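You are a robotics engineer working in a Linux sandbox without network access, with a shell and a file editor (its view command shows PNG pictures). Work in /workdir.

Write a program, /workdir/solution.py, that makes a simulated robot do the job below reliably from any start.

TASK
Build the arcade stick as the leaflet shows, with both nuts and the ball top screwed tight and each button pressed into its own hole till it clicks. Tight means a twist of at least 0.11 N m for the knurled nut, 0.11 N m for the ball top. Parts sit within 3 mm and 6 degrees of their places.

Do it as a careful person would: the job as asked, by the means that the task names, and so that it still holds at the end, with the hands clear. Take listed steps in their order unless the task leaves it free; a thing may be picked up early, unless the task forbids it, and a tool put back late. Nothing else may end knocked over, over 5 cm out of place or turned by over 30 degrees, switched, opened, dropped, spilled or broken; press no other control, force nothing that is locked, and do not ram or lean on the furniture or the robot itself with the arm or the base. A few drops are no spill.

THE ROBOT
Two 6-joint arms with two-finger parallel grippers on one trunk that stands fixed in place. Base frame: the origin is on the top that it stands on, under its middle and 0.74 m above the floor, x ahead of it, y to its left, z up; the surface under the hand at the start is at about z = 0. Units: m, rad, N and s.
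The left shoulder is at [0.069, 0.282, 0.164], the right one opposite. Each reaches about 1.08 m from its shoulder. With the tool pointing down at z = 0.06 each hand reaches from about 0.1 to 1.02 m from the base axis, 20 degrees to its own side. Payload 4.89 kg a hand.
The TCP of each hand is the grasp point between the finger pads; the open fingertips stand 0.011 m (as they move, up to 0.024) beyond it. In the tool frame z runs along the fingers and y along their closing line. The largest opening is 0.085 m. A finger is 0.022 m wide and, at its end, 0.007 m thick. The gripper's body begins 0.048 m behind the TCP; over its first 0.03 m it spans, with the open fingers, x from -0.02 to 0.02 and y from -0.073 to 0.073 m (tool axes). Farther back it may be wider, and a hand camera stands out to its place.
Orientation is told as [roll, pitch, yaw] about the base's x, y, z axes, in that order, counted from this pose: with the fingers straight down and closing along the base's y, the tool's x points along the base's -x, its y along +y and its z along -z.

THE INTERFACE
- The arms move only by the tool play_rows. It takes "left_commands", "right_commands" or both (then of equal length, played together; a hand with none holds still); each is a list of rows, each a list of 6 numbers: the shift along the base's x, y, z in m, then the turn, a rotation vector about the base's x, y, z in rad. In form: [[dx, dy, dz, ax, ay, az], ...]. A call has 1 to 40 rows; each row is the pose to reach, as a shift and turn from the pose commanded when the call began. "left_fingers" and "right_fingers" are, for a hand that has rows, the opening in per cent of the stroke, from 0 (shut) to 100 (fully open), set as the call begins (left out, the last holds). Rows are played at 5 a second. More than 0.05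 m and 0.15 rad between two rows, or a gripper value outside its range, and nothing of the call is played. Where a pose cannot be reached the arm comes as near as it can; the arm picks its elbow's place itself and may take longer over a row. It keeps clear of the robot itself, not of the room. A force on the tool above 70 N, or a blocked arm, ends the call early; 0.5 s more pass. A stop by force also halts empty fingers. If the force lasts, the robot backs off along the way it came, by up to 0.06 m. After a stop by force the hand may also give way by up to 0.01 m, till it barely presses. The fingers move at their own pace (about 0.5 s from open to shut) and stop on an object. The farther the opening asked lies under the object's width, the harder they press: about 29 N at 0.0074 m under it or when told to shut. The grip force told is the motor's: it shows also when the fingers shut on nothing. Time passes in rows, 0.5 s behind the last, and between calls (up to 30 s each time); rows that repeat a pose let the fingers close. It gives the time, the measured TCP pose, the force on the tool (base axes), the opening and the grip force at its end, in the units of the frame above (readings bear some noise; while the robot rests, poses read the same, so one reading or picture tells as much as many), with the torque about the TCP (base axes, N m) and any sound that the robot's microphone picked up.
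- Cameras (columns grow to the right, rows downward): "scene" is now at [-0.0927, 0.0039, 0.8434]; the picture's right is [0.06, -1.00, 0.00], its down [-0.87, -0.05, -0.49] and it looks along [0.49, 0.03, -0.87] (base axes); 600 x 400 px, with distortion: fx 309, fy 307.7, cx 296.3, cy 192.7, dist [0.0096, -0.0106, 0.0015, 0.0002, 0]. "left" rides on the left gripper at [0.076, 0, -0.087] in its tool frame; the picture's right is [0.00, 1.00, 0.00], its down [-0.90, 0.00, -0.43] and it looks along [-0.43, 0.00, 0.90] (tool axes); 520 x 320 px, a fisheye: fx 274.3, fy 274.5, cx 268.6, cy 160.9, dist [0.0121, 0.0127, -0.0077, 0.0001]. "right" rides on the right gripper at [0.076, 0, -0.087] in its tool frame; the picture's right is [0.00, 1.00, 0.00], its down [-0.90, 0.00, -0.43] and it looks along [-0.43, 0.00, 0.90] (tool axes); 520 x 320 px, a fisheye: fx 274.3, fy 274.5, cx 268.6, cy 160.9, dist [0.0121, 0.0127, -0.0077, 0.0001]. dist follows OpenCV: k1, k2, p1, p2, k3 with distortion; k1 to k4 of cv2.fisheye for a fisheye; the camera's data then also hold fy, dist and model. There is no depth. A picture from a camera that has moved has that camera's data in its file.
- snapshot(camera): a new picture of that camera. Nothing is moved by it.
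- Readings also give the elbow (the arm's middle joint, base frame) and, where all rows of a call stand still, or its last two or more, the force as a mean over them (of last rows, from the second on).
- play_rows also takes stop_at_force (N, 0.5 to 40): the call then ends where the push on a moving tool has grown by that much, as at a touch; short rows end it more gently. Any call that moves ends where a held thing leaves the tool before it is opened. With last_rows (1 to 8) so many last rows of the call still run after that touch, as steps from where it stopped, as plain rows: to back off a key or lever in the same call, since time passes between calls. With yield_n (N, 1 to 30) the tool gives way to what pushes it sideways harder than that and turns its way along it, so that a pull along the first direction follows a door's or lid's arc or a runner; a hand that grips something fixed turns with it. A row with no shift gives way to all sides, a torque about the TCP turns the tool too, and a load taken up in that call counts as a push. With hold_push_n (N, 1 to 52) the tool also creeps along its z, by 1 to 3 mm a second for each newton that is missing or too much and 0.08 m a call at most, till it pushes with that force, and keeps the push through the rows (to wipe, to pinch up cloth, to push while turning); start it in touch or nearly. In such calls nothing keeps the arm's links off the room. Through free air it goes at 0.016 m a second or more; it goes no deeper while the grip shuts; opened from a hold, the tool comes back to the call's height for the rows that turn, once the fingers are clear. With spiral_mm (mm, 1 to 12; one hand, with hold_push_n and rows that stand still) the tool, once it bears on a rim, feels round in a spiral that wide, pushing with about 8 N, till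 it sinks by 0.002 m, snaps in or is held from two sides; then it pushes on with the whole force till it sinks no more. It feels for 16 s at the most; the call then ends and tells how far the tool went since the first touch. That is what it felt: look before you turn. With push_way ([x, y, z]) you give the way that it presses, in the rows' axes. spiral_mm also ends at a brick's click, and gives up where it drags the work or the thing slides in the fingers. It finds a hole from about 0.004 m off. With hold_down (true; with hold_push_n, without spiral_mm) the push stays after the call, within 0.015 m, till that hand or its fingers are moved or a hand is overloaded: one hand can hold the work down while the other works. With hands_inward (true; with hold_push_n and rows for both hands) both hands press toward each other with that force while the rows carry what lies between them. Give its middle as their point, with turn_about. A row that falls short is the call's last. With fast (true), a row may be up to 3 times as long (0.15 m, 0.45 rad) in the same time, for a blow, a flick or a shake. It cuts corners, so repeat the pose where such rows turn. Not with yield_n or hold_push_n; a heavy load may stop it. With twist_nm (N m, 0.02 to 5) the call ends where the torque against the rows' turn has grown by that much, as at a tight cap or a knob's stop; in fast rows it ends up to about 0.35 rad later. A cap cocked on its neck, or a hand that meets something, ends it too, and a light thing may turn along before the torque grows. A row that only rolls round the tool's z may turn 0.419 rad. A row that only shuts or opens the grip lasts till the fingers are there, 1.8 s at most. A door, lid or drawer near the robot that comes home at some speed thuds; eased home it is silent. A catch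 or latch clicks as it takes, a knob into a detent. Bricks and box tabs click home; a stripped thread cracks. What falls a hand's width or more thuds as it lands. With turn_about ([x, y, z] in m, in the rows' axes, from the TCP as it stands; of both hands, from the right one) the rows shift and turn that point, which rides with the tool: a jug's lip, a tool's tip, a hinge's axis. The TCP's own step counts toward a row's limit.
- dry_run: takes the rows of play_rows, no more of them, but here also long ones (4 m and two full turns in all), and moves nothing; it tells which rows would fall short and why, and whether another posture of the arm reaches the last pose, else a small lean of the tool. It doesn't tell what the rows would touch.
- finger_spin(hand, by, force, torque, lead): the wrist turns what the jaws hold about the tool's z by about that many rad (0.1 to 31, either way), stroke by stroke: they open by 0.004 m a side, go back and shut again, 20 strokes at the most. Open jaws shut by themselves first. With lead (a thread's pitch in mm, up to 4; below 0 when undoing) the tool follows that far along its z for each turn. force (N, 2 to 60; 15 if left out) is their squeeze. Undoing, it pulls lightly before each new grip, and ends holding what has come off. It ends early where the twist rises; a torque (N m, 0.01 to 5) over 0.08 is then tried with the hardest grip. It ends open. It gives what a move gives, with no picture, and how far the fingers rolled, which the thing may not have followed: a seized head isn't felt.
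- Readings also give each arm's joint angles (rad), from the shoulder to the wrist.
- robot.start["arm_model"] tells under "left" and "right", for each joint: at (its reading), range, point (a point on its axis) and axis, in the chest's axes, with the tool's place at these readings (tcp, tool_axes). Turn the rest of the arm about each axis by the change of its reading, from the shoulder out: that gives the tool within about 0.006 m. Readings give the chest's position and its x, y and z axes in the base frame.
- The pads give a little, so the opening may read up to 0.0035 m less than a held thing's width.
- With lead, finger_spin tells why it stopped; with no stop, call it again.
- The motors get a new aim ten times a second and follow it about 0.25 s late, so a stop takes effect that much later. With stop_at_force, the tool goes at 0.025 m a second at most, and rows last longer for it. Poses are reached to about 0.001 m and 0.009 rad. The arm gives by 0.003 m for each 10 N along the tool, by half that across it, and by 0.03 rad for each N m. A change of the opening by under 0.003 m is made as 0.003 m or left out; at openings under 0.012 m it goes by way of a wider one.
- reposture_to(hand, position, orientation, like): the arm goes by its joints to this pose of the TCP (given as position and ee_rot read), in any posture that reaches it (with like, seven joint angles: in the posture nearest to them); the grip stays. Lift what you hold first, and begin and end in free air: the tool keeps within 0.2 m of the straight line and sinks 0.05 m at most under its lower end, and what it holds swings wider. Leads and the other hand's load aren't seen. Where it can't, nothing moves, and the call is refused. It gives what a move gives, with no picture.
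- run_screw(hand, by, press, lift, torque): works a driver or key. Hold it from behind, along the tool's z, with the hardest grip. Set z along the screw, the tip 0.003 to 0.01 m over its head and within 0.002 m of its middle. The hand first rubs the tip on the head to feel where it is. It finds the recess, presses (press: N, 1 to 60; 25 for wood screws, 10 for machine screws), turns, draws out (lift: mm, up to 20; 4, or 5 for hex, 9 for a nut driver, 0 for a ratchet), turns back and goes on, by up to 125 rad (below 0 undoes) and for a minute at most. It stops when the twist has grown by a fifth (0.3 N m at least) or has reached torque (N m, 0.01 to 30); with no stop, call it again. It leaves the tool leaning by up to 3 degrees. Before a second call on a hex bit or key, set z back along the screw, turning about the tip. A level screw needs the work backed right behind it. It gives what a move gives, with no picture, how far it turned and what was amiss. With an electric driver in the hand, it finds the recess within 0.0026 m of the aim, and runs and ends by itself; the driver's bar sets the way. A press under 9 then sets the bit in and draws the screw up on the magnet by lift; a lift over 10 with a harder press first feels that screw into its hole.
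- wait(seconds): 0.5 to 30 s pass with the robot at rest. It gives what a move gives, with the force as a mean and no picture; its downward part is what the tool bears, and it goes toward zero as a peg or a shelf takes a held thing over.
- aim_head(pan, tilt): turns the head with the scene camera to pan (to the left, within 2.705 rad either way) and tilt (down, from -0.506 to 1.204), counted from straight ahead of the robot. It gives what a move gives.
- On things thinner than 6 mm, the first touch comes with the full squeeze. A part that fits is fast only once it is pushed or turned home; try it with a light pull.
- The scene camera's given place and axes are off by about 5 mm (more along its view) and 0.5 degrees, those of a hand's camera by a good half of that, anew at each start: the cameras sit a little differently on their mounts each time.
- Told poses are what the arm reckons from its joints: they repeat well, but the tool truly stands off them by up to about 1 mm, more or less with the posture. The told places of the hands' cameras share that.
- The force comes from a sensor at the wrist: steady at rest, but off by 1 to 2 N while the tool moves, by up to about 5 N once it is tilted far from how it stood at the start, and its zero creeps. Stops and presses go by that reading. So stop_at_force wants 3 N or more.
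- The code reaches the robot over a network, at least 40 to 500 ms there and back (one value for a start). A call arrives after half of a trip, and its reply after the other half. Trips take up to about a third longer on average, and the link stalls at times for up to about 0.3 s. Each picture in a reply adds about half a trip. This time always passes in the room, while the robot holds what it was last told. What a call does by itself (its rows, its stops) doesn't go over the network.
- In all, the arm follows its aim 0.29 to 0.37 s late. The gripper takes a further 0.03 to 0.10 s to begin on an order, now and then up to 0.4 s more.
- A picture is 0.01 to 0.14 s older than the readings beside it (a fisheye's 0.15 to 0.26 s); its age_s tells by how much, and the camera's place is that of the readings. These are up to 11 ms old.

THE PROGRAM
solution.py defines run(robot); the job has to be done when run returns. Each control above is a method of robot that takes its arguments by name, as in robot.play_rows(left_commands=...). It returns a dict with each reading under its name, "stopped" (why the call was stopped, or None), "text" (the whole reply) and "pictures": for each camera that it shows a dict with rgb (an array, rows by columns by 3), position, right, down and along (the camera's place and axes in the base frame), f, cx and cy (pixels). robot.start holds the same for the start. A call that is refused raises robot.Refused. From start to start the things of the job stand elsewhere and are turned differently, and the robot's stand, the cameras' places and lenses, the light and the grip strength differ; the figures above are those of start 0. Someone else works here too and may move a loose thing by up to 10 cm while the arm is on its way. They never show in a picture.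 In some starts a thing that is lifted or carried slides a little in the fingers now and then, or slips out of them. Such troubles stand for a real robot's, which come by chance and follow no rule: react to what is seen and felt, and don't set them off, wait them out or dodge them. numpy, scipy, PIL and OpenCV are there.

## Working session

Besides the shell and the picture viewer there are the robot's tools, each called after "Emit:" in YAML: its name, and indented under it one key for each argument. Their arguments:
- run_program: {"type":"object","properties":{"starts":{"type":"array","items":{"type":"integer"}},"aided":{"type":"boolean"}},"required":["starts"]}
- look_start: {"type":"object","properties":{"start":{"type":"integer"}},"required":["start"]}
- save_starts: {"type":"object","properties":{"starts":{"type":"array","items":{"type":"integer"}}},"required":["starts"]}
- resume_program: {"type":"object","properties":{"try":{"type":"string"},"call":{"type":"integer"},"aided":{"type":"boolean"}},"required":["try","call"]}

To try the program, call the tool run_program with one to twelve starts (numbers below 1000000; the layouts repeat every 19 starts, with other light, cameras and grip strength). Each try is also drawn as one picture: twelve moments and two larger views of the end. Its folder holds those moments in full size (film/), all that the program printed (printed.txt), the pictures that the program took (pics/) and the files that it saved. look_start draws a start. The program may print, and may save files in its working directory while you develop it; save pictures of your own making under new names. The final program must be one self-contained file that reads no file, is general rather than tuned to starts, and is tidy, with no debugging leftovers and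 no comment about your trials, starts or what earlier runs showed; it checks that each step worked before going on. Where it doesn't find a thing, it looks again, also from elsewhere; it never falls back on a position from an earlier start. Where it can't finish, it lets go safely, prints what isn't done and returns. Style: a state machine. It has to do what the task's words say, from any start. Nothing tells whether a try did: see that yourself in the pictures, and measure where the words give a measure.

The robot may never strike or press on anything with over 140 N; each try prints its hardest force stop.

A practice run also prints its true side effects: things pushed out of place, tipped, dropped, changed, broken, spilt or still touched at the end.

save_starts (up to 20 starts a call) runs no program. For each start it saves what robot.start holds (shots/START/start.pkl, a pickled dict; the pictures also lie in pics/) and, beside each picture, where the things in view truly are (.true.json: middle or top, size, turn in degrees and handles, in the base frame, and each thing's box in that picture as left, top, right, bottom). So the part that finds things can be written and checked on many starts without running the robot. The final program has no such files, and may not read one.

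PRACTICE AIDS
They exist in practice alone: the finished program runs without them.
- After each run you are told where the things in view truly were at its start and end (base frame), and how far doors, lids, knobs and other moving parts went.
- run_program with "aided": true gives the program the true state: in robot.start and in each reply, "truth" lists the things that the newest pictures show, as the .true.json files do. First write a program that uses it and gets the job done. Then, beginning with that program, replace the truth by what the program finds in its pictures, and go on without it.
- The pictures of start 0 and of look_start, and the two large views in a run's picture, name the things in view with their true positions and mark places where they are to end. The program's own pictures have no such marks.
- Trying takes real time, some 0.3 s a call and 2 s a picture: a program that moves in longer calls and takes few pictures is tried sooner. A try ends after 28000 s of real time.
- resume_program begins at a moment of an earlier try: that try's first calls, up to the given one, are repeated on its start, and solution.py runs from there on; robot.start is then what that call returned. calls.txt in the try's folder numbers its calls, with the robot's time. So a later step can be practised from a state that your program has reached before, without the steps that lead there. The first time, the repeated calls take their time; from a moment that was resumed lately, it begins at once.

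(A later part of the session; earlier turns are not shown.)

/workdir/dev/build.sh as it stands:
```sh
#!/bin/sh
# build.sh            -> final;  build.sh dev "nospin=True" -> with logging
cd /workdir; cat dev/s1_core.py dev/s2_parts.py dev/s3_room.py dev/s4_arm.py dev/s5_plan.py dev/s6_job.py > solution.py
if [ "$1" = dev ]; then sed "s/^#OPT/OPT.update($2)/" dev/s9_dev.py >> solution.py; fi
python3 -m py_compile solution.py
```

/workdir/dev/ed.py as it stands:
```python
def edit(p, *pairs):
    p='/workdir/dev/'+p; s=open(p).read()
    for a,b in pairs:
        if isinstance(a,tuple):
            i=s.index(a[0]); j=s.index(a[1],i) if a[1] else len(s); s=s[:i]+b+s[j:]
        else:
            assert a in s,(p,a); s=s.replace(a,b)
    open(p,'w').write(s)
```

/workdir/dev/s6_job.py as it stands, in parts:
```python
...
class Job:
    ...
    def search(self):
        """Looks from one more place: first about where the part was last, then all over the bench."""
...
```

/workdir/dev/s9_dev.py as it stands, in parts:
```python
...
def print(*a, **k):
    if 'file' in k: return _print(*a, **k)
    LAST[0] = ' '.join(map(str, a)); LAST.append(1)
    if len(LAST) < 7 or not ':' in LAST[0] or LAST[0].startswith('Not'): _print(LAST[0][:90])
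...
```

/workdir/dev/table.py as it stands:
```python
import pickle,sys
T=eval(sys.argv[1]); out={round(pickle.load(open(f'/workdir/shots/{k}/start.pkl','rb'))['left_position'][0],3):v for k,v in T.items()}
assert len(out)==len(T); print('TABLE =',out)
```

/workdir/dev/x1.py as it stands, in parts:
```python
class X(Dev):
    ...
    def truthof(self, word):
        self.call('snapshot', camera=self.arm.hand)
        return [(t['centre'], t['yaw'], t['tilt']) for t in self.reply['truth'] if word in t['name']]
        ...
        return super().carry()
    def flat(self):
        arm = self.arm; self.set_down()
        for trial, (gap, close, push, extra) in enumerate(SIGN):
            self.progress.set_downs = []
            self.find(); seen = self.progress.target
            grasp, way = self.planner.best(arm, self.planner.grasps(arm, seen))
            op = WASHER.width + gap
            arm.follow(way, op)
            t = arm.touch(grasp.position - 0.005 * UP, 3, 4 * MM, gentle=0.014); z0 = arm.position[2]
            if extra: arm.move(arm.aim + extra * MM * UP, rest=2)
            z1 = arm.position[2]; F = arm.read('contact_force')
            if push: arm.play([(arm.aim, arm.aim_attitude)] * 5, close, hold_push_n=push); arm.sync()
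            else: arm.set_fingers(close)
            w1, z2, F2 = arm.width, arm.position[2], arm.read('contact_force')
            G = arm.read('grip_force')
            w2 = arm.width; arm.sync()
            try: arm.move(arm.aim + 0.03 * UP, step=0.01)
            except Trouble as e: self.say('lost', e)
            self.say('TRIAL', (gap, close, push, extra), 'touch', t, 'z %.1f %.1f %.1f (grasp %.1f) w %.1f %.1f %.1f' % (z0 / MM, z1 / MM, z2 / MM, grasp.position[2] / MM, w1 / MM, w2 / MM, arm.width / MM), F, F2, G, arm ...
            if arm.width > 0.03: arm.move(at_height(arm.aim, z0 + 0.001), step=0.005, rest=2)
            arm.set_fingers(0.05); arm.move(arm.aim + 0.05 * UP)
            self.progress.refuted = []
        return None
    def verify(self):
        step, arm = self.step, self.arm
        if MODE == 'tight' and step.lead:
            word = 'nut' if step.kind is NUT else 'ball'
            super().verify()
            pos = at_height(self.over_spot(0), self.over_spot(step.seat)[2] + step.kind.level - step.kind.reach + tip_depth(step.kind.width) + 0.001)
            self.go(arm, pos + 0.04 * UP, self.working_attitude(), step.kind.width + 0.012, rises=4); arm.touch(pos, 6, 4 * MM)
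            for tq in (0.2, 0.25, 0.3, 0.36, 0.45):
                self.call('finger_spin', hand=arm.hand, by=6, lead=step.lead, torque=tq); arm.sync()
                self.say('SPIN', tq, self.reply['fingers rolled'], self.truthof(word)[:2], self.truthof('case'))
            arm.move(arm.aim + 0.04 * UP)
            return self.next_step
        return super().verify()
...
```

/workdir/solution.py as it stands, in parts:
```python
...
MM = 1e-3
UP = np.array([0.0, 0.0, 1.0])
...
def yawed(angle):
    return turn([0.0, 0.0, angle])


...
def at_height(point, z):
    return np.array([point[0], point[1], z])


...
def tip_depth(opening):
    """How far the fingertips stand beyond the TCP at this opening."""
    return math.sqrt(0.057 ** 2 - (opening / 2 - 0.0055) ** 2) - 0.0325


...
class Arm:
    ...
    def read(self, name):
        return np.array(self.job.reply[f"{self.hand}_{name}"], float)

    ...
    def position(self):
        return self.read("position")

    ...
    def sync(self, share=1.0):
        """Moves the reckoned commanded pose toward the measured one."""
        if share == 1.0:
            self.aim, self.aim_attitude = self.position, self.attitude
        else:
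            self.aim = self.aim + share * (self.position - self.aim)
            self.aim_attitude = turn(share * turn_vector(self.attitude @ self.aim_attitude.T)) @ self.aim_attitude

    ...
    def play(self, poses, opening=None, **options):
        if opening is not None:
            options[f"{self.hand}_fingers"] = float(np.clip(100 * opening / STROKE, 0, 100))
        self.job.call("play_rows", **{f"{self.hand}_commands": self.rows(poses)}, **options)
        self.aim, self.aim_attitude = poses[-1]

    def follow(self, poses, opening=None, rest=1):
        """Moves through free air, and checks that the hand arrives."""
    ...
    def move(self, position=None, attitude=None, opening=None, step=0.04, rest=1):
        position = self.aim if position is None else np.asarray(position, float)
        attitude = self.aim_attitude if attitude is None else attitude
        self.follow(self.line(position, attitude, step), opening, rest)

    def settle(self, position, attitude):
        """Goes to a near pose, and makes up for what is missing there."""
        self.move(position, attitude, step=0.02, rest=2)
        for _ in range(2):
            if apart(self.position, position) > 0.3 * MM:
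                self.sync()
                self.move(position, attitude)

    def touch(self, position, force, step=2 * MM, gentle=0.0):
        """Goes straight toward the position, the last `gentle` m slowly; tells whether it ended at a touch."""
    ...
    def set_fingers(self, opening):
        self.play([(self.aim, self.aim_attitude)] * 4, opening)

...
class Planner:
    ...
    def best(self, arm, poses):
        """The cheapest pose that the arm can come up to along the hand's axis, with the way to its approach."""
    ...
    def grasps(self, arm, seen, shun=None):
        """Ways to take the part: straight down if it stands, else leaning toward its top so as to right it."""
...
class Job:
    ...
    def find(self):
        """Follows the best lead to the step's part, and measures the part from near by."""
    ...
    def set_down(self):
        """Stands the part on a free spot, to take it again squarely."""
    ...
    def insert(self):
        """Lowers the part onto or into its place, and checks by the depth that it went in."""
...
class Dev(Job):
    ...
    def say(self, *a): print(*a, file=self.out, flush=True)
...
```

```bash
cd /workdir
cat > /tmp/e.py <<'EOF'
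import sys; sys.path.insert(0,'/workdir/dev')
from ed import edit
edit('x1.py', (("    def flat(self)", "    def verify"), '''    def flat(self):
        arm = self.arm; self.set_down(); hover, push = SIGN
        for rep in range(3):
            self.progress.refuted = []; arm.bumps = []
            self.find(); seen = self.progress.target
            grasp, way = self.planner.best(arm, self.planner.grasps(arm, seen))
            arm.follow(way, 0.044); att = yawed(0.27 * rep) @ grasp.attitude
            arm.settle(grasp.position + 0.01 * UP, att)
            arm.touch(grasp.position - 0.005 * UP, 3, 1.3 * MM); z0 = arm.position[2] - tip_depth(0.044); out = []
            arm.move(at_height(arm.aim, z0 + tip_depth(0.037) + 0.008))
            for close in np.arange(38.4, 34.7, -0.4) * MM:
                try:
                    arm.move(at_height(grasp.position, z0 + tip_depth(close) + hover * MM), opening=0.043, step=0.003, rest=2)
                    if push: arm.play([(arm.aim, arm.aim_attitude)] * 3, close, hold_push_n=push); arm.sync()
                    else: arm.play([(arm.aim, arm.aim_attitude)] * 2, close)
                    w, z, G, st = arm.width, arm.position[2] - z0 - tip_depth(close), arm.read('grip_force'), self.reply['stopped']
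                    if st: arm.sync()
                    arm.move(arm.aim + 0.008 * UP, step=0.002)
                except Trouble as e: st = 'T'
                c, yaw, tilt = self.truthof('washer')[0]
                out.append('%.1f:%.1f/%.1f/%.1f%s%s' % (close / MM, w / MM, z / MM, G, '!' * bool(st), ' UP%d' % (c[2] / MM) * (c[2] > 0.008)))
                if c[2] > 0.008: arm.move(at_height(arm.aim, z0 + tip_depth(close) + 0.001), step=0.002, rest=2)
            self.say('TRIAL', SIGN, 'rel yaw %.0f' % ((math.degrees(math.atan2(att[1, 0], att[0, 0])) - yaw) % 90), ' '.join(out))
            arm.set_fingers(0.05); arm.move(arm.aim + 0.05 * UP)
        return None
'''))
EOF
python3 /tmp/e.py; dev/build.sh dev ""; cat dev/x1.py >> solution.py; python3 dev/table.py "{0:('washer',(0.5,0),[4]),1:('washer',(0,0),[4]),2:('washer',(0,2),[4]),7:('washer',(0,5),[4])}" >> solution.py; python3 -m py_compile solution.py
```

```text
(no output)
```

Emit:
run_program:
  starts: [0,1,2,7]
  aided: true

```text
start 0: the program ran to its end; ended at 348 s after 254 calls; force stops 0; side effects: none; picture: runs/016_start0/film.png
truly, at the start (base frame, m): arcade stick case middle [0.363, 0.0, 0.034], turned -91.0 degrees; lever unit middle [0.43, 0.214, 0.041], turned 72.0 degrees; shaft cover middle [0.285, 0.328, 0.02], turned -167.0 degrees; dust washer middle [0.376, 0.3, 0.018], turned -91.0 degrees; knurled nut middle [0.25, 0.185, 0.012], turned -116.0 degrees; knurled nut middle [0.25, 0.257, 0.012], turned -145.0 degrees; ball top middle [0.435, 0.313, 0.021], turned -19.0 degrees; small start button middle [0.489, 0.035, 0.019], turned -68.0 degrees; green arcade button middle [0.464, -0.312, 0.019], turned 59.0 degrees; yellow arcade button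 middle [0.36, -0.185, 0.019], turned -91.0 degrees; red arcade button middle [0.249, -0.235, 0.019], turned 115.0 degrees; white arcade button middle [0.241, -0.301, 0.019], turned 163.0 degrees; blue arcade button middle [0.285, -0.184, 0.019], turned -91.0 degrees; orange arcade button middle [0.39, -0.31, 0.019], turned 143.0 degrees; arcade stick leaflet middle [0.625, 0.0, 0.133], turned -90.0 degrees; microfibre cloth middle [0.453, 0.472, 0.019], its own corners [[0.443, 0.539, 0.001], [0.343, 0.473, 0.01], [0.379, 0.451, 0.049], [0.596, 0.472, 0.001]], 28% lying open
truly, at the end (base frame, m): arcade stick case middle [0.363, 0.0, 0.034], turned -91.0 degrees; lever unit middle [0.43, 0.214, 0.041], turned 72.0 degrees; shaft cover middle [0.285, 0.328, 0.02], turned -167.0 degrees; dust washer middle [0.313, 0.22, 0.006], turned -114.0 degrees; knurled nut middle [0.25, 0.185, 0.012], turned -116.0 degrees; knurled nut middle [0.25, 0.257, 0.012], turned -145.0 degrees; ball top middle [0.435, 0.313, 0.021], turned -19.0 degrees; small start button middle [0.489, 0.035, 0.019], turned -68.0 degrees; green arcade button middle [0.464, -0.312, 0.019], turned 59.0 degrees; yellow arcade button middle [0.36, -0.185, 0.019], turned -91.0 degrees; red arcade button middle [0.249, -0.235, 0.019], turned 115.0 degrees; white arcade button middle [0.241, -0.301, 0.019], turned 163.0 degrees; blue arcade button middle [0.285, -0.184, 0.019], turned -91.0 degrees; orange arcade button middle [0.39, -0.31, 0.019], turned 143.0 degrees; grey job tray middle [0.363, 0.0, 0.011], turned -91.0 degrees; microfibre cloth middle [0.453, 0.472, 0.019], its own corners [[0.443, 0.539, 0.001], [0.343, 0.473, 0.01], [0.379, 0.451, 0.049], [0.596, 0.472, 0.001]], 28% lying open

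start 1: the program ran to its end; ended at 337 s after 254 calls; force stops 2, the hardest at 70 N; side effects: none; picture: runs/016_start1/film.png
truly, at the start (base frame, m): arcade stick case middle [0.37, 0.05, 0.034], turned -90.0 degrees; lever unit middle [0.42, 0.25, 0.041], turned -90.0 degrees; dust washer middle [0.38, 0.35, 0.018], turned -90.0 degrees; knurled nut middle [0.271, 0.26, 0.012], turned 93.0 degrees; knurled nut middle [0.244, 0.353, 0.012], turned -91.0 degrees; ball top middle [0.487, 0.369, 0.021], turned -14.0 degrees; small start button middle [0.493, -0.05, 0.019], turned 59.0 degrees; green arcade button middle [0.42, -0.291, 0.019], turned -146.0 degrees; yellow arcade button middle [0.37, -0.135, 0.019], turned -90.0 degrees; red arcade button middle [0.295, -0.199, 0.019], turned -90.0 degrees; white arcade button middle [0.122, -0.255, 0.014], turned -104.0 degrees; blue arcade button middle [0.26, -0.134, 0.019], turned 89.0 degrees; orange arcade button middle [0.48, -0.254, 0.019], turned -170.0 degrees; arcade stick leaflet middle [0.625, 0.05, 0.133], turned -90.0 degrees; microfibre cloth middle [0.453, 0.522, 0.019], its own corners [[0.443, 0.589, 0.001], [0.343, 0.523, 0.01], [0.379, 0.501, 0.049], [0.596, 0.522, 0.001]], 28% lying open; grey job tray middle [0.37, 0.05, 0.011], turned -90.0 degrees
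truly, at the end (base frame, m): arcade stick case middle [0.37, 0.05, 0.034], turned -90.0 degrees; lever unit middle [0.42, 0.25, 0.041], turned -90.0 degrees; shaft cover middle [0.222, 0.437, 0.015], turned 95.0 degrees; dust washer middle [0.322, 0.298, 0.006], turned -95.0 degrees; knurled nut middle [0.271, 0.26, 0.012], turned 93.0 degrees; knurled nut middle [0.244, 0.353, 0.012], turned -91.0 degrees; ball top middle [0.487, 0.369, 0.021], turned -14.0 degrees; small start button middle [0.493, -0.05, 0.019], turned 59.0 degrees; green arcade button middle [0.42, -0.291, 0.019], turned -146.0 degrees; yellow arcade button middle [0.37, -0.135, 0.019], turned -90.0 degrees; red arcade button middle [0.295, -0.199, 0.019], turned -90.0 degrees; white arcade button middle [0.122, -0.255, 0.014], turned -104.0 degrees; blue arcade button middle [0.26, -0.134, 0.019], turned 89.0 degrees; orange arcade button middle [0.48, -0.254, 0.019], turned -170.0 degrees; microfibre cloth middle [0.453, 0.522, 0.019], its own corners [[0.443, 0.589, 0.001], [0.343, 0.523, 0.01], [0.379, 0.501, 0.049], [0.596, 0.522, 0.001]], 28% lying open; grey job tray middle [0.37, 0.05, 0.011], turned -90.0 degrees

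start 2: the program ran to its end; ended at 436 s after 257 calls; force stops 1, the hardest at 70 N; side effects: none; picture: runs/016_start2/film.png
truly, at the start (base frame, m): arcade stick case middle [0.32, 0.0, 0.034], turned -90.0 degrees; lever unit middle [0.367, 0.175, 0.041], turned 92.0 degrees; shaft cover middle [0.187, 0.243, 0.02], turned 69.0 degrees; dust washer middle [0.33, 0.3, 0.018], turned -90.0 degrees; knurled nut middle [0.218, 0.192, 0.012], turned 23.0 degrees; knurled nut middle [0.27, 0.262, 0.012], turned -99.0 degrees; ball top middle [0.445, 0.298, 0.021], turned 146.0 degrees; small start button middle [0.387, -0.19, 0.019], turned -100.0 degrees; green arcade button middle [0.372, -0.303, 0.019], turned -35.0 degrees; yellow arcade button middle [0.32, -0.185, 0.019], turned -90.0 degrees; red arcade button middle [0.189, -0.256, 0.019], turned -124.0 degrees; white arcade button middle [0.245, -0.389, 0.014], turned 8.0 degrees; blue arcade button middle [0.224, -0.188, 0.019], turned 57.0 degrees; orange arcade button middle [0.444, -0.325, 0.019], turned 63.0 degrees; arcade stick leaflet middle [0.575, 0.0, 0.133], turned -90.0 degrees; microfibre cloth middle [0.403, 0.472, 0.019], its own corners [[0.393, 0.539, 0.001], [0.293, 0.473, 0.01], [0.329, 0.451, 0.049], [0.546, 0.472, 0.001]], 28% lying open
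truly, at the end (base frame, m): arcade stick case middle [0.32, 0.0, 0.034], turned -90.0 degrees; lever unit middle [0.281, 0.21, 0.041], turned 90.0 degrees; shaft cover middle [0.187, 0.243, 0.02], turned 69.0 degrees; dust washer middle [0.378, 0.252, 0.006], turned -104.0 degrees; knurled nut middle [0.218, 0.192, 0.012], turned 23.0 degrees; knurled nut middle [0.27, 0.262, 0.012], turned -99.0 degrees; ball top middle [0.445, 0.298, 0.021], turned 146.0 degrees; small start button middle [0.387, -0.19, 0.019], turned -100.0 degrees; green arcade button middle [0.372, -0.303, 0.019], turned -35.0 degrees; yellow arcade button middle [0.32, -0.185, 0.019], turned -90.0 degrees; red arcade button middle [0.189, -0.256, 0.019], turned -124.0 degrees; white arcade button middle [0.245, -0.389, 0.014], turned 8.0 degrees; blue arcade button middle [0.224, -0.188, 0.019], turned 57.0 degrees; orange arcade button middle [0.444, -0.325, 0.019], turned 63.0 degrees; microfibre cloth middle [0.403, 0.472, 0.019], its own corners [[0.393, 0.539, 0.001], [0.293, 0.473, 0.01], [0.329, 0.451, 0.049], [0.546, 0.472, 0.001]], 28% lying open; grey job tray middle [0.32, 0.0, 0.011], turned -90.0 degrees

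start 7: the program ran to its end; ended at 413 s after 258 calls; force stops 3, the hardest at 70 N; side effects: none; picture: runs/016_start7/film.png
truly, at the start (base frame, m): arcade stick case middle [0.37, 0.0, 0.034], turned -90.0 degrees; lever unit middle [0.469, 0.218, 0.041], turned 176.0 degrees; shaft cover middle [0.262, 0.296, 0.02], turned 123.0 degrees; dust washer middle [0.38, 0.3, 0.018], turned -90.0 degrees; knurled nut middle [0.164, 0.196, 0.007], turned -105.0 degrees; knurled nut middle [0.309, 0.224, 0.012], turned -76.0 degrees; ball top middle [0.478, 0.341, 0.021], turned 23.0 degrees; small start button middle [0.485, -0.19, 0.019], turned -114.0 degrees; green arcade button middle [0.343, -0.34, 0.019], turned -84.0 degrees; yellow arcade button middle [0.498, -0.099, 0.019], turned 0.0 degrees; red arcade button middle [0.269, -0.247, 0.019], turned -169.0 degrees; white arcade button middle [0.204, -0.385, 0.014], turned 67.0 degrees; blue arcade button middle [0.295, -0.185, 0.019], turned -90.0 degrees; orange arcade button middle [0.415, -0.282, 0.019], turned -39.0 degrees; arcade stick leaflet middle [0.625, 0.0, 0.133], turned -90.0 degrees; grey job tray middle [0.37, 0.0, 0.011], turned -90.0 degrees
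truly, at the end (base frame, m): arcade stick case middle [0.37, 0.0, 0.034], turned -90.0 degrees; lever unit middle [0.469, 0.218, 0.041], turned 176.0 degrees; shaft cover middle [0.262, 0.296, 0.02], turned 123.0 degrees; dust washer middle [0.274, 0.18, 0.006], turned -115.0 degrees; knurled nut middle [0.164, 0.196, 0.007], turned -105.0 degrees; knurled nut middle [0.309, 0.224, 0.012], turned -76.0 degrees; ball top middle [0.478, 0.341, 0.021], turned 23.0 degrees; small start button middle [0.485, -0.19, 0.019], turned -114.0 degrees; green arcade button middle [0.343, -0.34, 0.019], turned -84.0 degrees; yellow arcade button middle [0.498, -0.099, 0.019], turned 0.0 degrees; red arcade button middle [0.269, -0.247, 0.019], turned -169.0 degrees; white arcade button middle [0.204, -0.385, 0.014], turned 67.0 degrees; blue arcade button middle [0.295, -0.185, 0.019], turned -90.0 degrees; orange arcade button middle [0.415, -0.282, 0.019], turned -39.0 degrees; grey job tray middle [0.37, 0.0, 0.011], turned -90.0 degrees; microfibre cloth middle [0.453, 0.472, 0.019], its own corners [[0.443, 0.539, 0.001], [0.343, 0.473, 0.01], [0.379, 0.451, 0.049], [0.596, 0.472, 0.001]], 28% lying open
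```

```bash
cd /workdir; grep -h "TRIAL\|TROUB" runs/016_start*/log.txt | cut -c1-330
```

```text
TRIAL (0.5, 0) rel yaw 16 38.4:38.4/0.9/0.2 38.0:38.4/0.6/0.7 37.6:37.5/1.4/0.0 37.2:37.5/1.3/0.2 36.8:36.7/1.5/0.5 36.4:36.4/1.6/0.1 36.0:36.4/1.6/0.2 35.6:35.3/1.6/0.1 35.2:35.6/1.7/0.0 34.8:34.4/1.9/0.0
TRIAL (0.5, 0) rel yaw 31 38.4:38.4/0.9/0.2 38.0:38.4/0.7/0.5 37.6:37.5/1.2/0.0 37.2:37.5/1.2/0.2 36.8:36.7/1.6/0.1 36.4:36.7/1.5/0.7 36.0:36.4/1.4/0.0 35.6:31.9/2.1/1.0 35.2:35.3/2.0/0.1 34.8:35.3/1.8/0.1
TRIAL (0.5, 0) rel yaw 45 38.4:38.4/0.4/0.0 38.0:38.4/0.2/0.0 37.6:37.2/1.0/0.1 37.2:37.2/0.8/0.1 36.8:37.2/0.8/0.1 36.4:36.4/0.7/0.5 36.0:36.4/1.0/0.0 35.6:36.4/0.3/0.0 35.2:35.3/1.0/0.1 34.8:35.3/1.3/1.1
TRIAL (0, 0) rel yaw 0 38.4:38.0/-0.3/0.1 38.0:38.0/0.4/0.0 37.6:38.0/0.2/0.1 37.2:37.2/-0.1/0.0 36.8:37.2/-0.5/0.1 36.4:36.4/0.7/0.4 36.0:36.4/0.3/0.2 35.6:36.0/0.3/0.2 35.2:35.2/0.9/0.1 34.8:35.2/1.0/0.4
TRIAL (0, 0) rel yaw 15 38.4:38.4/0.8/0.5 38.0:38.4/0.8/0.2! 37.6:38.4/0.5/0.6 37.2:37.2/1.3/0.7 36.8:37.6/1.0/0.9 36.4:36.4/1.5/0.0! 36.0:36.8/1.3/1.0 35.6:35.6/1.4/0.6 35.2:35.6/1.6/0.5 34.8:35.2/1.4/0.3
TRIAL (0, 0) rel yaw 46 38.4:38.8/-0.2/0.0 38.0:37.6/-0.0/0.1 37.6:37.6/0.1/0.0 37.2:37.6/-0.1/0.0 36.8:37.2/0.2/0.6 UP14 36.4:36.8/0.2/0.3 36.0:36.8/-0.1/0.6 UP14 35.6:36.8/0.2/1.8 35.2:35.6/1.8/1.6 34.8:35.6/1.7/1.7
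TRIAL (0, 2) rel yaw 0 38.4:38.1/-0.1/0.1 38.0:38.1/-0.0/0.1 37.6:38.1/-0.2/0.0 37.2:37.2/-0.1/0.3 36.8:37.2/-0.3/0.0 36.4:36.1/0.5/0.0 36.0:36.1/0.6/0.4 35.6:36.3/0.5/0.8 35.2:35.2/1.6/0.2 34.8:35.6/1.9/0.0
TRIAL (0, 2) rel yaw 15 38.4:38.5/1.0/0.0 38.0:38.5/1.2/0.1 37.6:37.6/1.7/0.0 37.2:37.6/1.8/0.0 36.8:37.2/1.7/0.2 36.4:36.3/2.0/0.1 36.0:36.3/1.8/0.0 35.6:35.2/2.0/0.0 35.2:38.5/1.4/0.6! 34.8:35.2/2.1/0.2
TRIAL (0, 2) rel yaw 45 38.4:38.5/0.2/0.7 38.0:38.1/0.1/0.5 37.6:37.2/0.1/0.5 UP14 37.2:37.2/0.1/0.0 36.8:37.2/0.8/0.7 36.4:36.3/1.0/0.2 36.0:36.3/1.2/0.2 35.6:35.6/1.7/0.6 35.2:35.6/1.3/1.0 34.8:34.8/1.8/0.2
TRIAL (0, 5) rel yaw 4 38.4:38.4/0.0/0.6 38.0:38.4/-0.4/0.1 37.6:37.8/-0.2/1.2 UP13 37.2:37.8/-0.4/0.6 UP13 36.8:36.8/0.9/0.3 36.4:36.8/1.3/0.0 36.0:36.8/0.8/0.3 35.6:35.5/1.3/0.2 35.2:35.2/1.3/0.0 34.8:35.2/1.1/0.4
TRIAL (0, 5) rel yaw 19 38.4:38.4/1.3/0.8! 38.0:38.4/1.3/0.6 37.6:38.4/1.1/0.6 37.2:37.8/1.6/0.9 36.8:37.1/1.3/0.6 36.4:35.8/1.8/0.0! 36.0:36.5/1.7/0.4 35.6:35.5/1.7/0.0 35.2:35.2/1.9/0.4 34.8:38.7/0.8/0.2!
TRIAL (0, 5) rel yaw 36 38.4:38.4/-2.7/0.2 38.0:38.7/-2.2/0.9 37.6:38.1/-2.2/1.3 37.2:38.1/-2.0/1.3 36.8:37.1/-1.6/1.8 36.4:36.8/-1.4/0.8 36.0:37.1/-1.6/1.1 35.6:35.8/-1.3/1.0 35.2:35.5/-1.3/0.6 34.8:34.9/-1.2/0.5
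```

```bash
cd /workdir; python3 - <<'EOF'
import re,glob,numpy as np
E={}
for f in sorted(glob.glob('runs/01[234]_start*/log.txt')):
    for l in open(f):
        m=re.search(r'carry w (\S+) dx (\S+) (\w+ \w+).*err \[(.*?)\] tilt (\d+)',l)
        if m:
            e=np.array(m[4].split(),float); E.setdefault(m[3].split()[1] if 'start' not in m[3] else 'start',[]).append(np.r_[e,float(m[5])])
            if np.abs(e).max()>1.7 or int(m[5])>2: print(f[5:16],l.strip()[:150])
for k,v in E.items(): v=np.array(v); print(k,len(v),v.mean(0).round(1),v.std(0).round(1))
EOF
grep -h "sank\|felt\|the left: \[\|the right: \[" runs/013_start*/log.txt | cut -c1-140; grep -c "" runs/013_start*/log.txt | tr '\n' ' '
```

```text
013_start11 483 t986 p93 c0 carry w 34.7 dx -0.6 ball top [ -0.5  -0.  -13.5] ax [ -1   1 100] s0.69 err [ 0.2 -0.2  2. ] tilt 1
013_start5/ 345 t951 p72 c0 carry w 33.6 dx -0.1 ball top [ -0.3   0.  -13.7] ax [  0  -1 100] s0.50 err [-0.2 -0.4  1.8] tilt 0
unit 14 [-0.  -0.2  0.3  0. ] [0.3 0.3 0.3 0. ]
nut 33 [ 0.1 -0.2 -0.2  0.1] [0.5 0.5 0.4 0.3]
cover 12 [-0.1 -0.  -0.1  0.4] [0.6 0.4 0.4 0.5]
washer 12 [-0.1 -0.1 -0.2  0.2] [0.6 0.3 0.3 0.4]
top 11 [-0.1  0.2  1.   0.3] [0.5 0.3 0.6 0.4]
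button 54 [ 0.1 -0.1  0.   0.1] [0.6 0.5 0.3 0.3]
start 9 [-0.1 -0.2 -0.2  0.1] [0.7 0.6 0.3 0.3]
    the left: [-0.0028, -0.0002, 0.0002]; row 5 (left hand): sank/held z 78.6 w 36.7 F [1.  0.6 0.5]
    the right: [0.0, 0.0002, -0.0141]; row 5 (right hand): sank/held z 77.2 w 27.2 F [ 0.6 -0.4 -0.2]
    the left: [-0.0006, 0.0006, -0.0001]; row 5 (left hand): sank/held z 96.9 w 13.3 F [0.1 0.  0. ]
    the left: [-0.0001, 0.0013, 0.0001]; row 5 (left hand): sank/held z 82.5 w 8.8 F [ 0.3 -1.8  1. ]
    the right: [-0.0005, -0.0004, -0.0146]; row 5 (right hand): sank/held z 76.5 w 32.9 F [-0.6  1.1  1.6]
    the right: [-0.0004, -0.001, 0.0002]; row 5 (right hand): sank/held z 76.6 w 33.1 F [ 1.   1.1 -0.3]
runs/013_start10/log.txt:117 runs/013_start11/log.txt:140 runs/013_start12/log.txt:86 runs/013_start13/log.txt:84 runs/013_start14/log.txt:120 runs/013_start15/log.txt:150 runs/013_start16/log.txt:124 runs/013_start17/log.txt:119 runs/013_start18/log.txt:117 runs/013_start2/log.txt:126 runs/013_start5/log.txt:133 runs/013_start6/log.txt:131 
```

```bash
cd /workdir; for r in 5 6 10 11 14 15 16 17 2; do echo "== $r: $(grep -h inspect runs/013_start$r/log.txt | sed -E 's/.*inspect (\w+).*ax (\[[^]]*\]).*tilt ([0-9]+)/\1\2t\3/' | tr -s ' ' | tr '\n' ' ')"; done; grep -h "set_down" runs/013_start15/log.txt | cut -c1-100; grep -h "snap\|click" runs/013_start*/log.txt | awk '{print $NF}' | tr -d ']' | sort -n | tr '\n' ' '; grep -h "verify" runs/013_start*/log.txt | awk '{print $6}' | sort | uniq -c;  grep -h "refuted" runs/013_start*/log.txt | cut -c1-120
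```

```text
== 5: True[-89 1 -45]t140 True[-76 -24 61]t70 True[ 0 -1 100]t63 
== 6: True[-95 29 14]t101 True[39 67 63]t93 True[46 24 85]t92 True[ -2 1 100]t63 
== 10: True[-98 -17 -13]t119 True[-53 -18 83]t53 True[ 0 -2 100]t63 
== 11: True[-92 -37 14]t101 True[-92 38 13]t102 True[ 96 -28 -6]t147 True[54 11 84]t97 True[ -1 1 100]t63 
== 14: True[ -3 0 100]t63 
== 15: True[-97 10 -20]t122 False[ 0 0 100]t52 False[ 0 0 100]t45 True[52 20 83]t94 False[ 0 0 100]t20 True[ 0 1 100]t63 
== 16: True[ -2 -1 100]t63 
== 17: True[ -4 1 100]t63 
== 2: True[ -1 0 100]t63 
123 t190 p30 c2 set_down at [426.1 179.4  11. ] tilt 17
212 t598 p46 c2 set_down at [430.  164.2  20.1] tilt 17
307 t748 p64 c2 set_down at [293.1 186.4  22.9] tilt 64
344 t806 p72 c1 set_down at [290.2 148.2  22.5] tilt 0
381 t863 p80 c1 set_down at [289.6 148.3  22.4] tilt 0
416 t917 p86 c2 set_down at [427.9 166.   23.9] tilt 34
453 t976 p94 c1 set_down at [289.9 146.1  20.8] tilt 0
523 t1229 p105 c2 set_down at [ 352.4 -358.5   18.1] tilt 40
768 t1550 p139 c1 set_down at [ 380.9 -291.4   17.9] tilt 17
      14.4 14.5 15.1 15.8 15.9 16.1 16.6 16.9 17.4 17.5 17.5 17.8 18.1 18.2 21.2 21.2 21.7 21.7 22.1 22.1 22.2 22.3 22.5 22.6 23.1 23.3 23.3 23.3 23.4 23.4 23.5 23.7 23.9 24. 24.1 24.1 24.2 24.2 24.3 24.3 24.5 24.6 24.6 24.7 24.8 24.9 25.4 25.7 27.9 28.2 28.5 28.6 28.7 28.8 29.5 29.6 30.6       2 missing
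    125 next_step
      1 regrip
386 p75 refuted ball top [295.1 221.   35.7] ax [-7 51 86] s0.90 err [-42.9  15.   13.7] tilt 145
68 p21 refuted lever unit [426.3 174.2  37.2] ax [  0   0 100] s0.86 err [-32.7 -78.8   0.5] tilt 0
323 p68 refuted red button [ 239.5 -281.5   18.2] ax [  0   0 100] s0.91 err [-37.5  51.5   0.2] tilt 0
558 p95 refuted white button [ 245.1 -388.4   13. ] ax [  0   0 100] s0.61 err [-19.9  66.6   0. ] tilt 0
457 p89 refuted green button [ 490.7 -314.7   18.2] ax [  0   0 100] s0.63 err [ 18.7 -49.7   0.2] tilt 0
679 p130 refuted white button [204.8 180.1  15.4] ax [ 0 99 16] s0.46 err [-97.2 639.1   2.4] tilt 0
691 p133 refuted white button [ 233.6 -191.5   20.6] ax [99 -3 16] s0.50 err [-68.4 267.5   7.6] tilt 0
701 p136 refuted white button [ 198.3 -278.    15.4] ax [ -1 -99  16] s0.49 err [-103.7  181.     2.4] tilt 0
444 p86 refuted yellow button [492.1 -95.6  18.2] ax [  0   0 100] s0.80 err [ 9.1 57.4  0.2] tilt 0
```

```bash
cd /workdir; ls; ls dev; wc -l dev/s*.py; cat dev/build.sh
```

```text
__pycache__
a.png
b.png
c.png
dev
m1.png
m2.png
pics
runs
shots
solution.py
start0
tmp
base.py
build.sh
cal0_left.pkl
cal0_right.pkl
calib0.py
devjob.py
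e1.py
e2.py
e3.py
e4.py
ed.py
last.sh
lg.sh
old
pv.py
s1_core.py
s2_parts.py
s3_room.py
s4_arm.py
s5_plan.py
s6_job.py
s9_dev.py
t1.py
t2.py
table.py
vis.py
x1.py
zoom.py
  299 dev/s1_core.py
  236 dev/s2_parts.py
  260 dev/s3_room.py
  219 dev/s4_arm.py
  179 dev/s5_plan.py
  557 dev/s6_job.py
   86 dev/s9_dev.py
 1836 total
#!/bin/sh
# build.sh            -> final;  build.sh dev "nospin=True" -> with logging
cd /workdir; cat dev/s1_core.py dev/s2_parts.py dev/s3_room.py dev/s4_arm.py dev/s5_plan.py dev/s6_job.py > solution.py
if [ "$1" = dev ]; then sed "s/^#OPT/OPT.update($2)/" dev/s9_dev.py >> solution.py; fi
python3 -m py_compile solution.py
```

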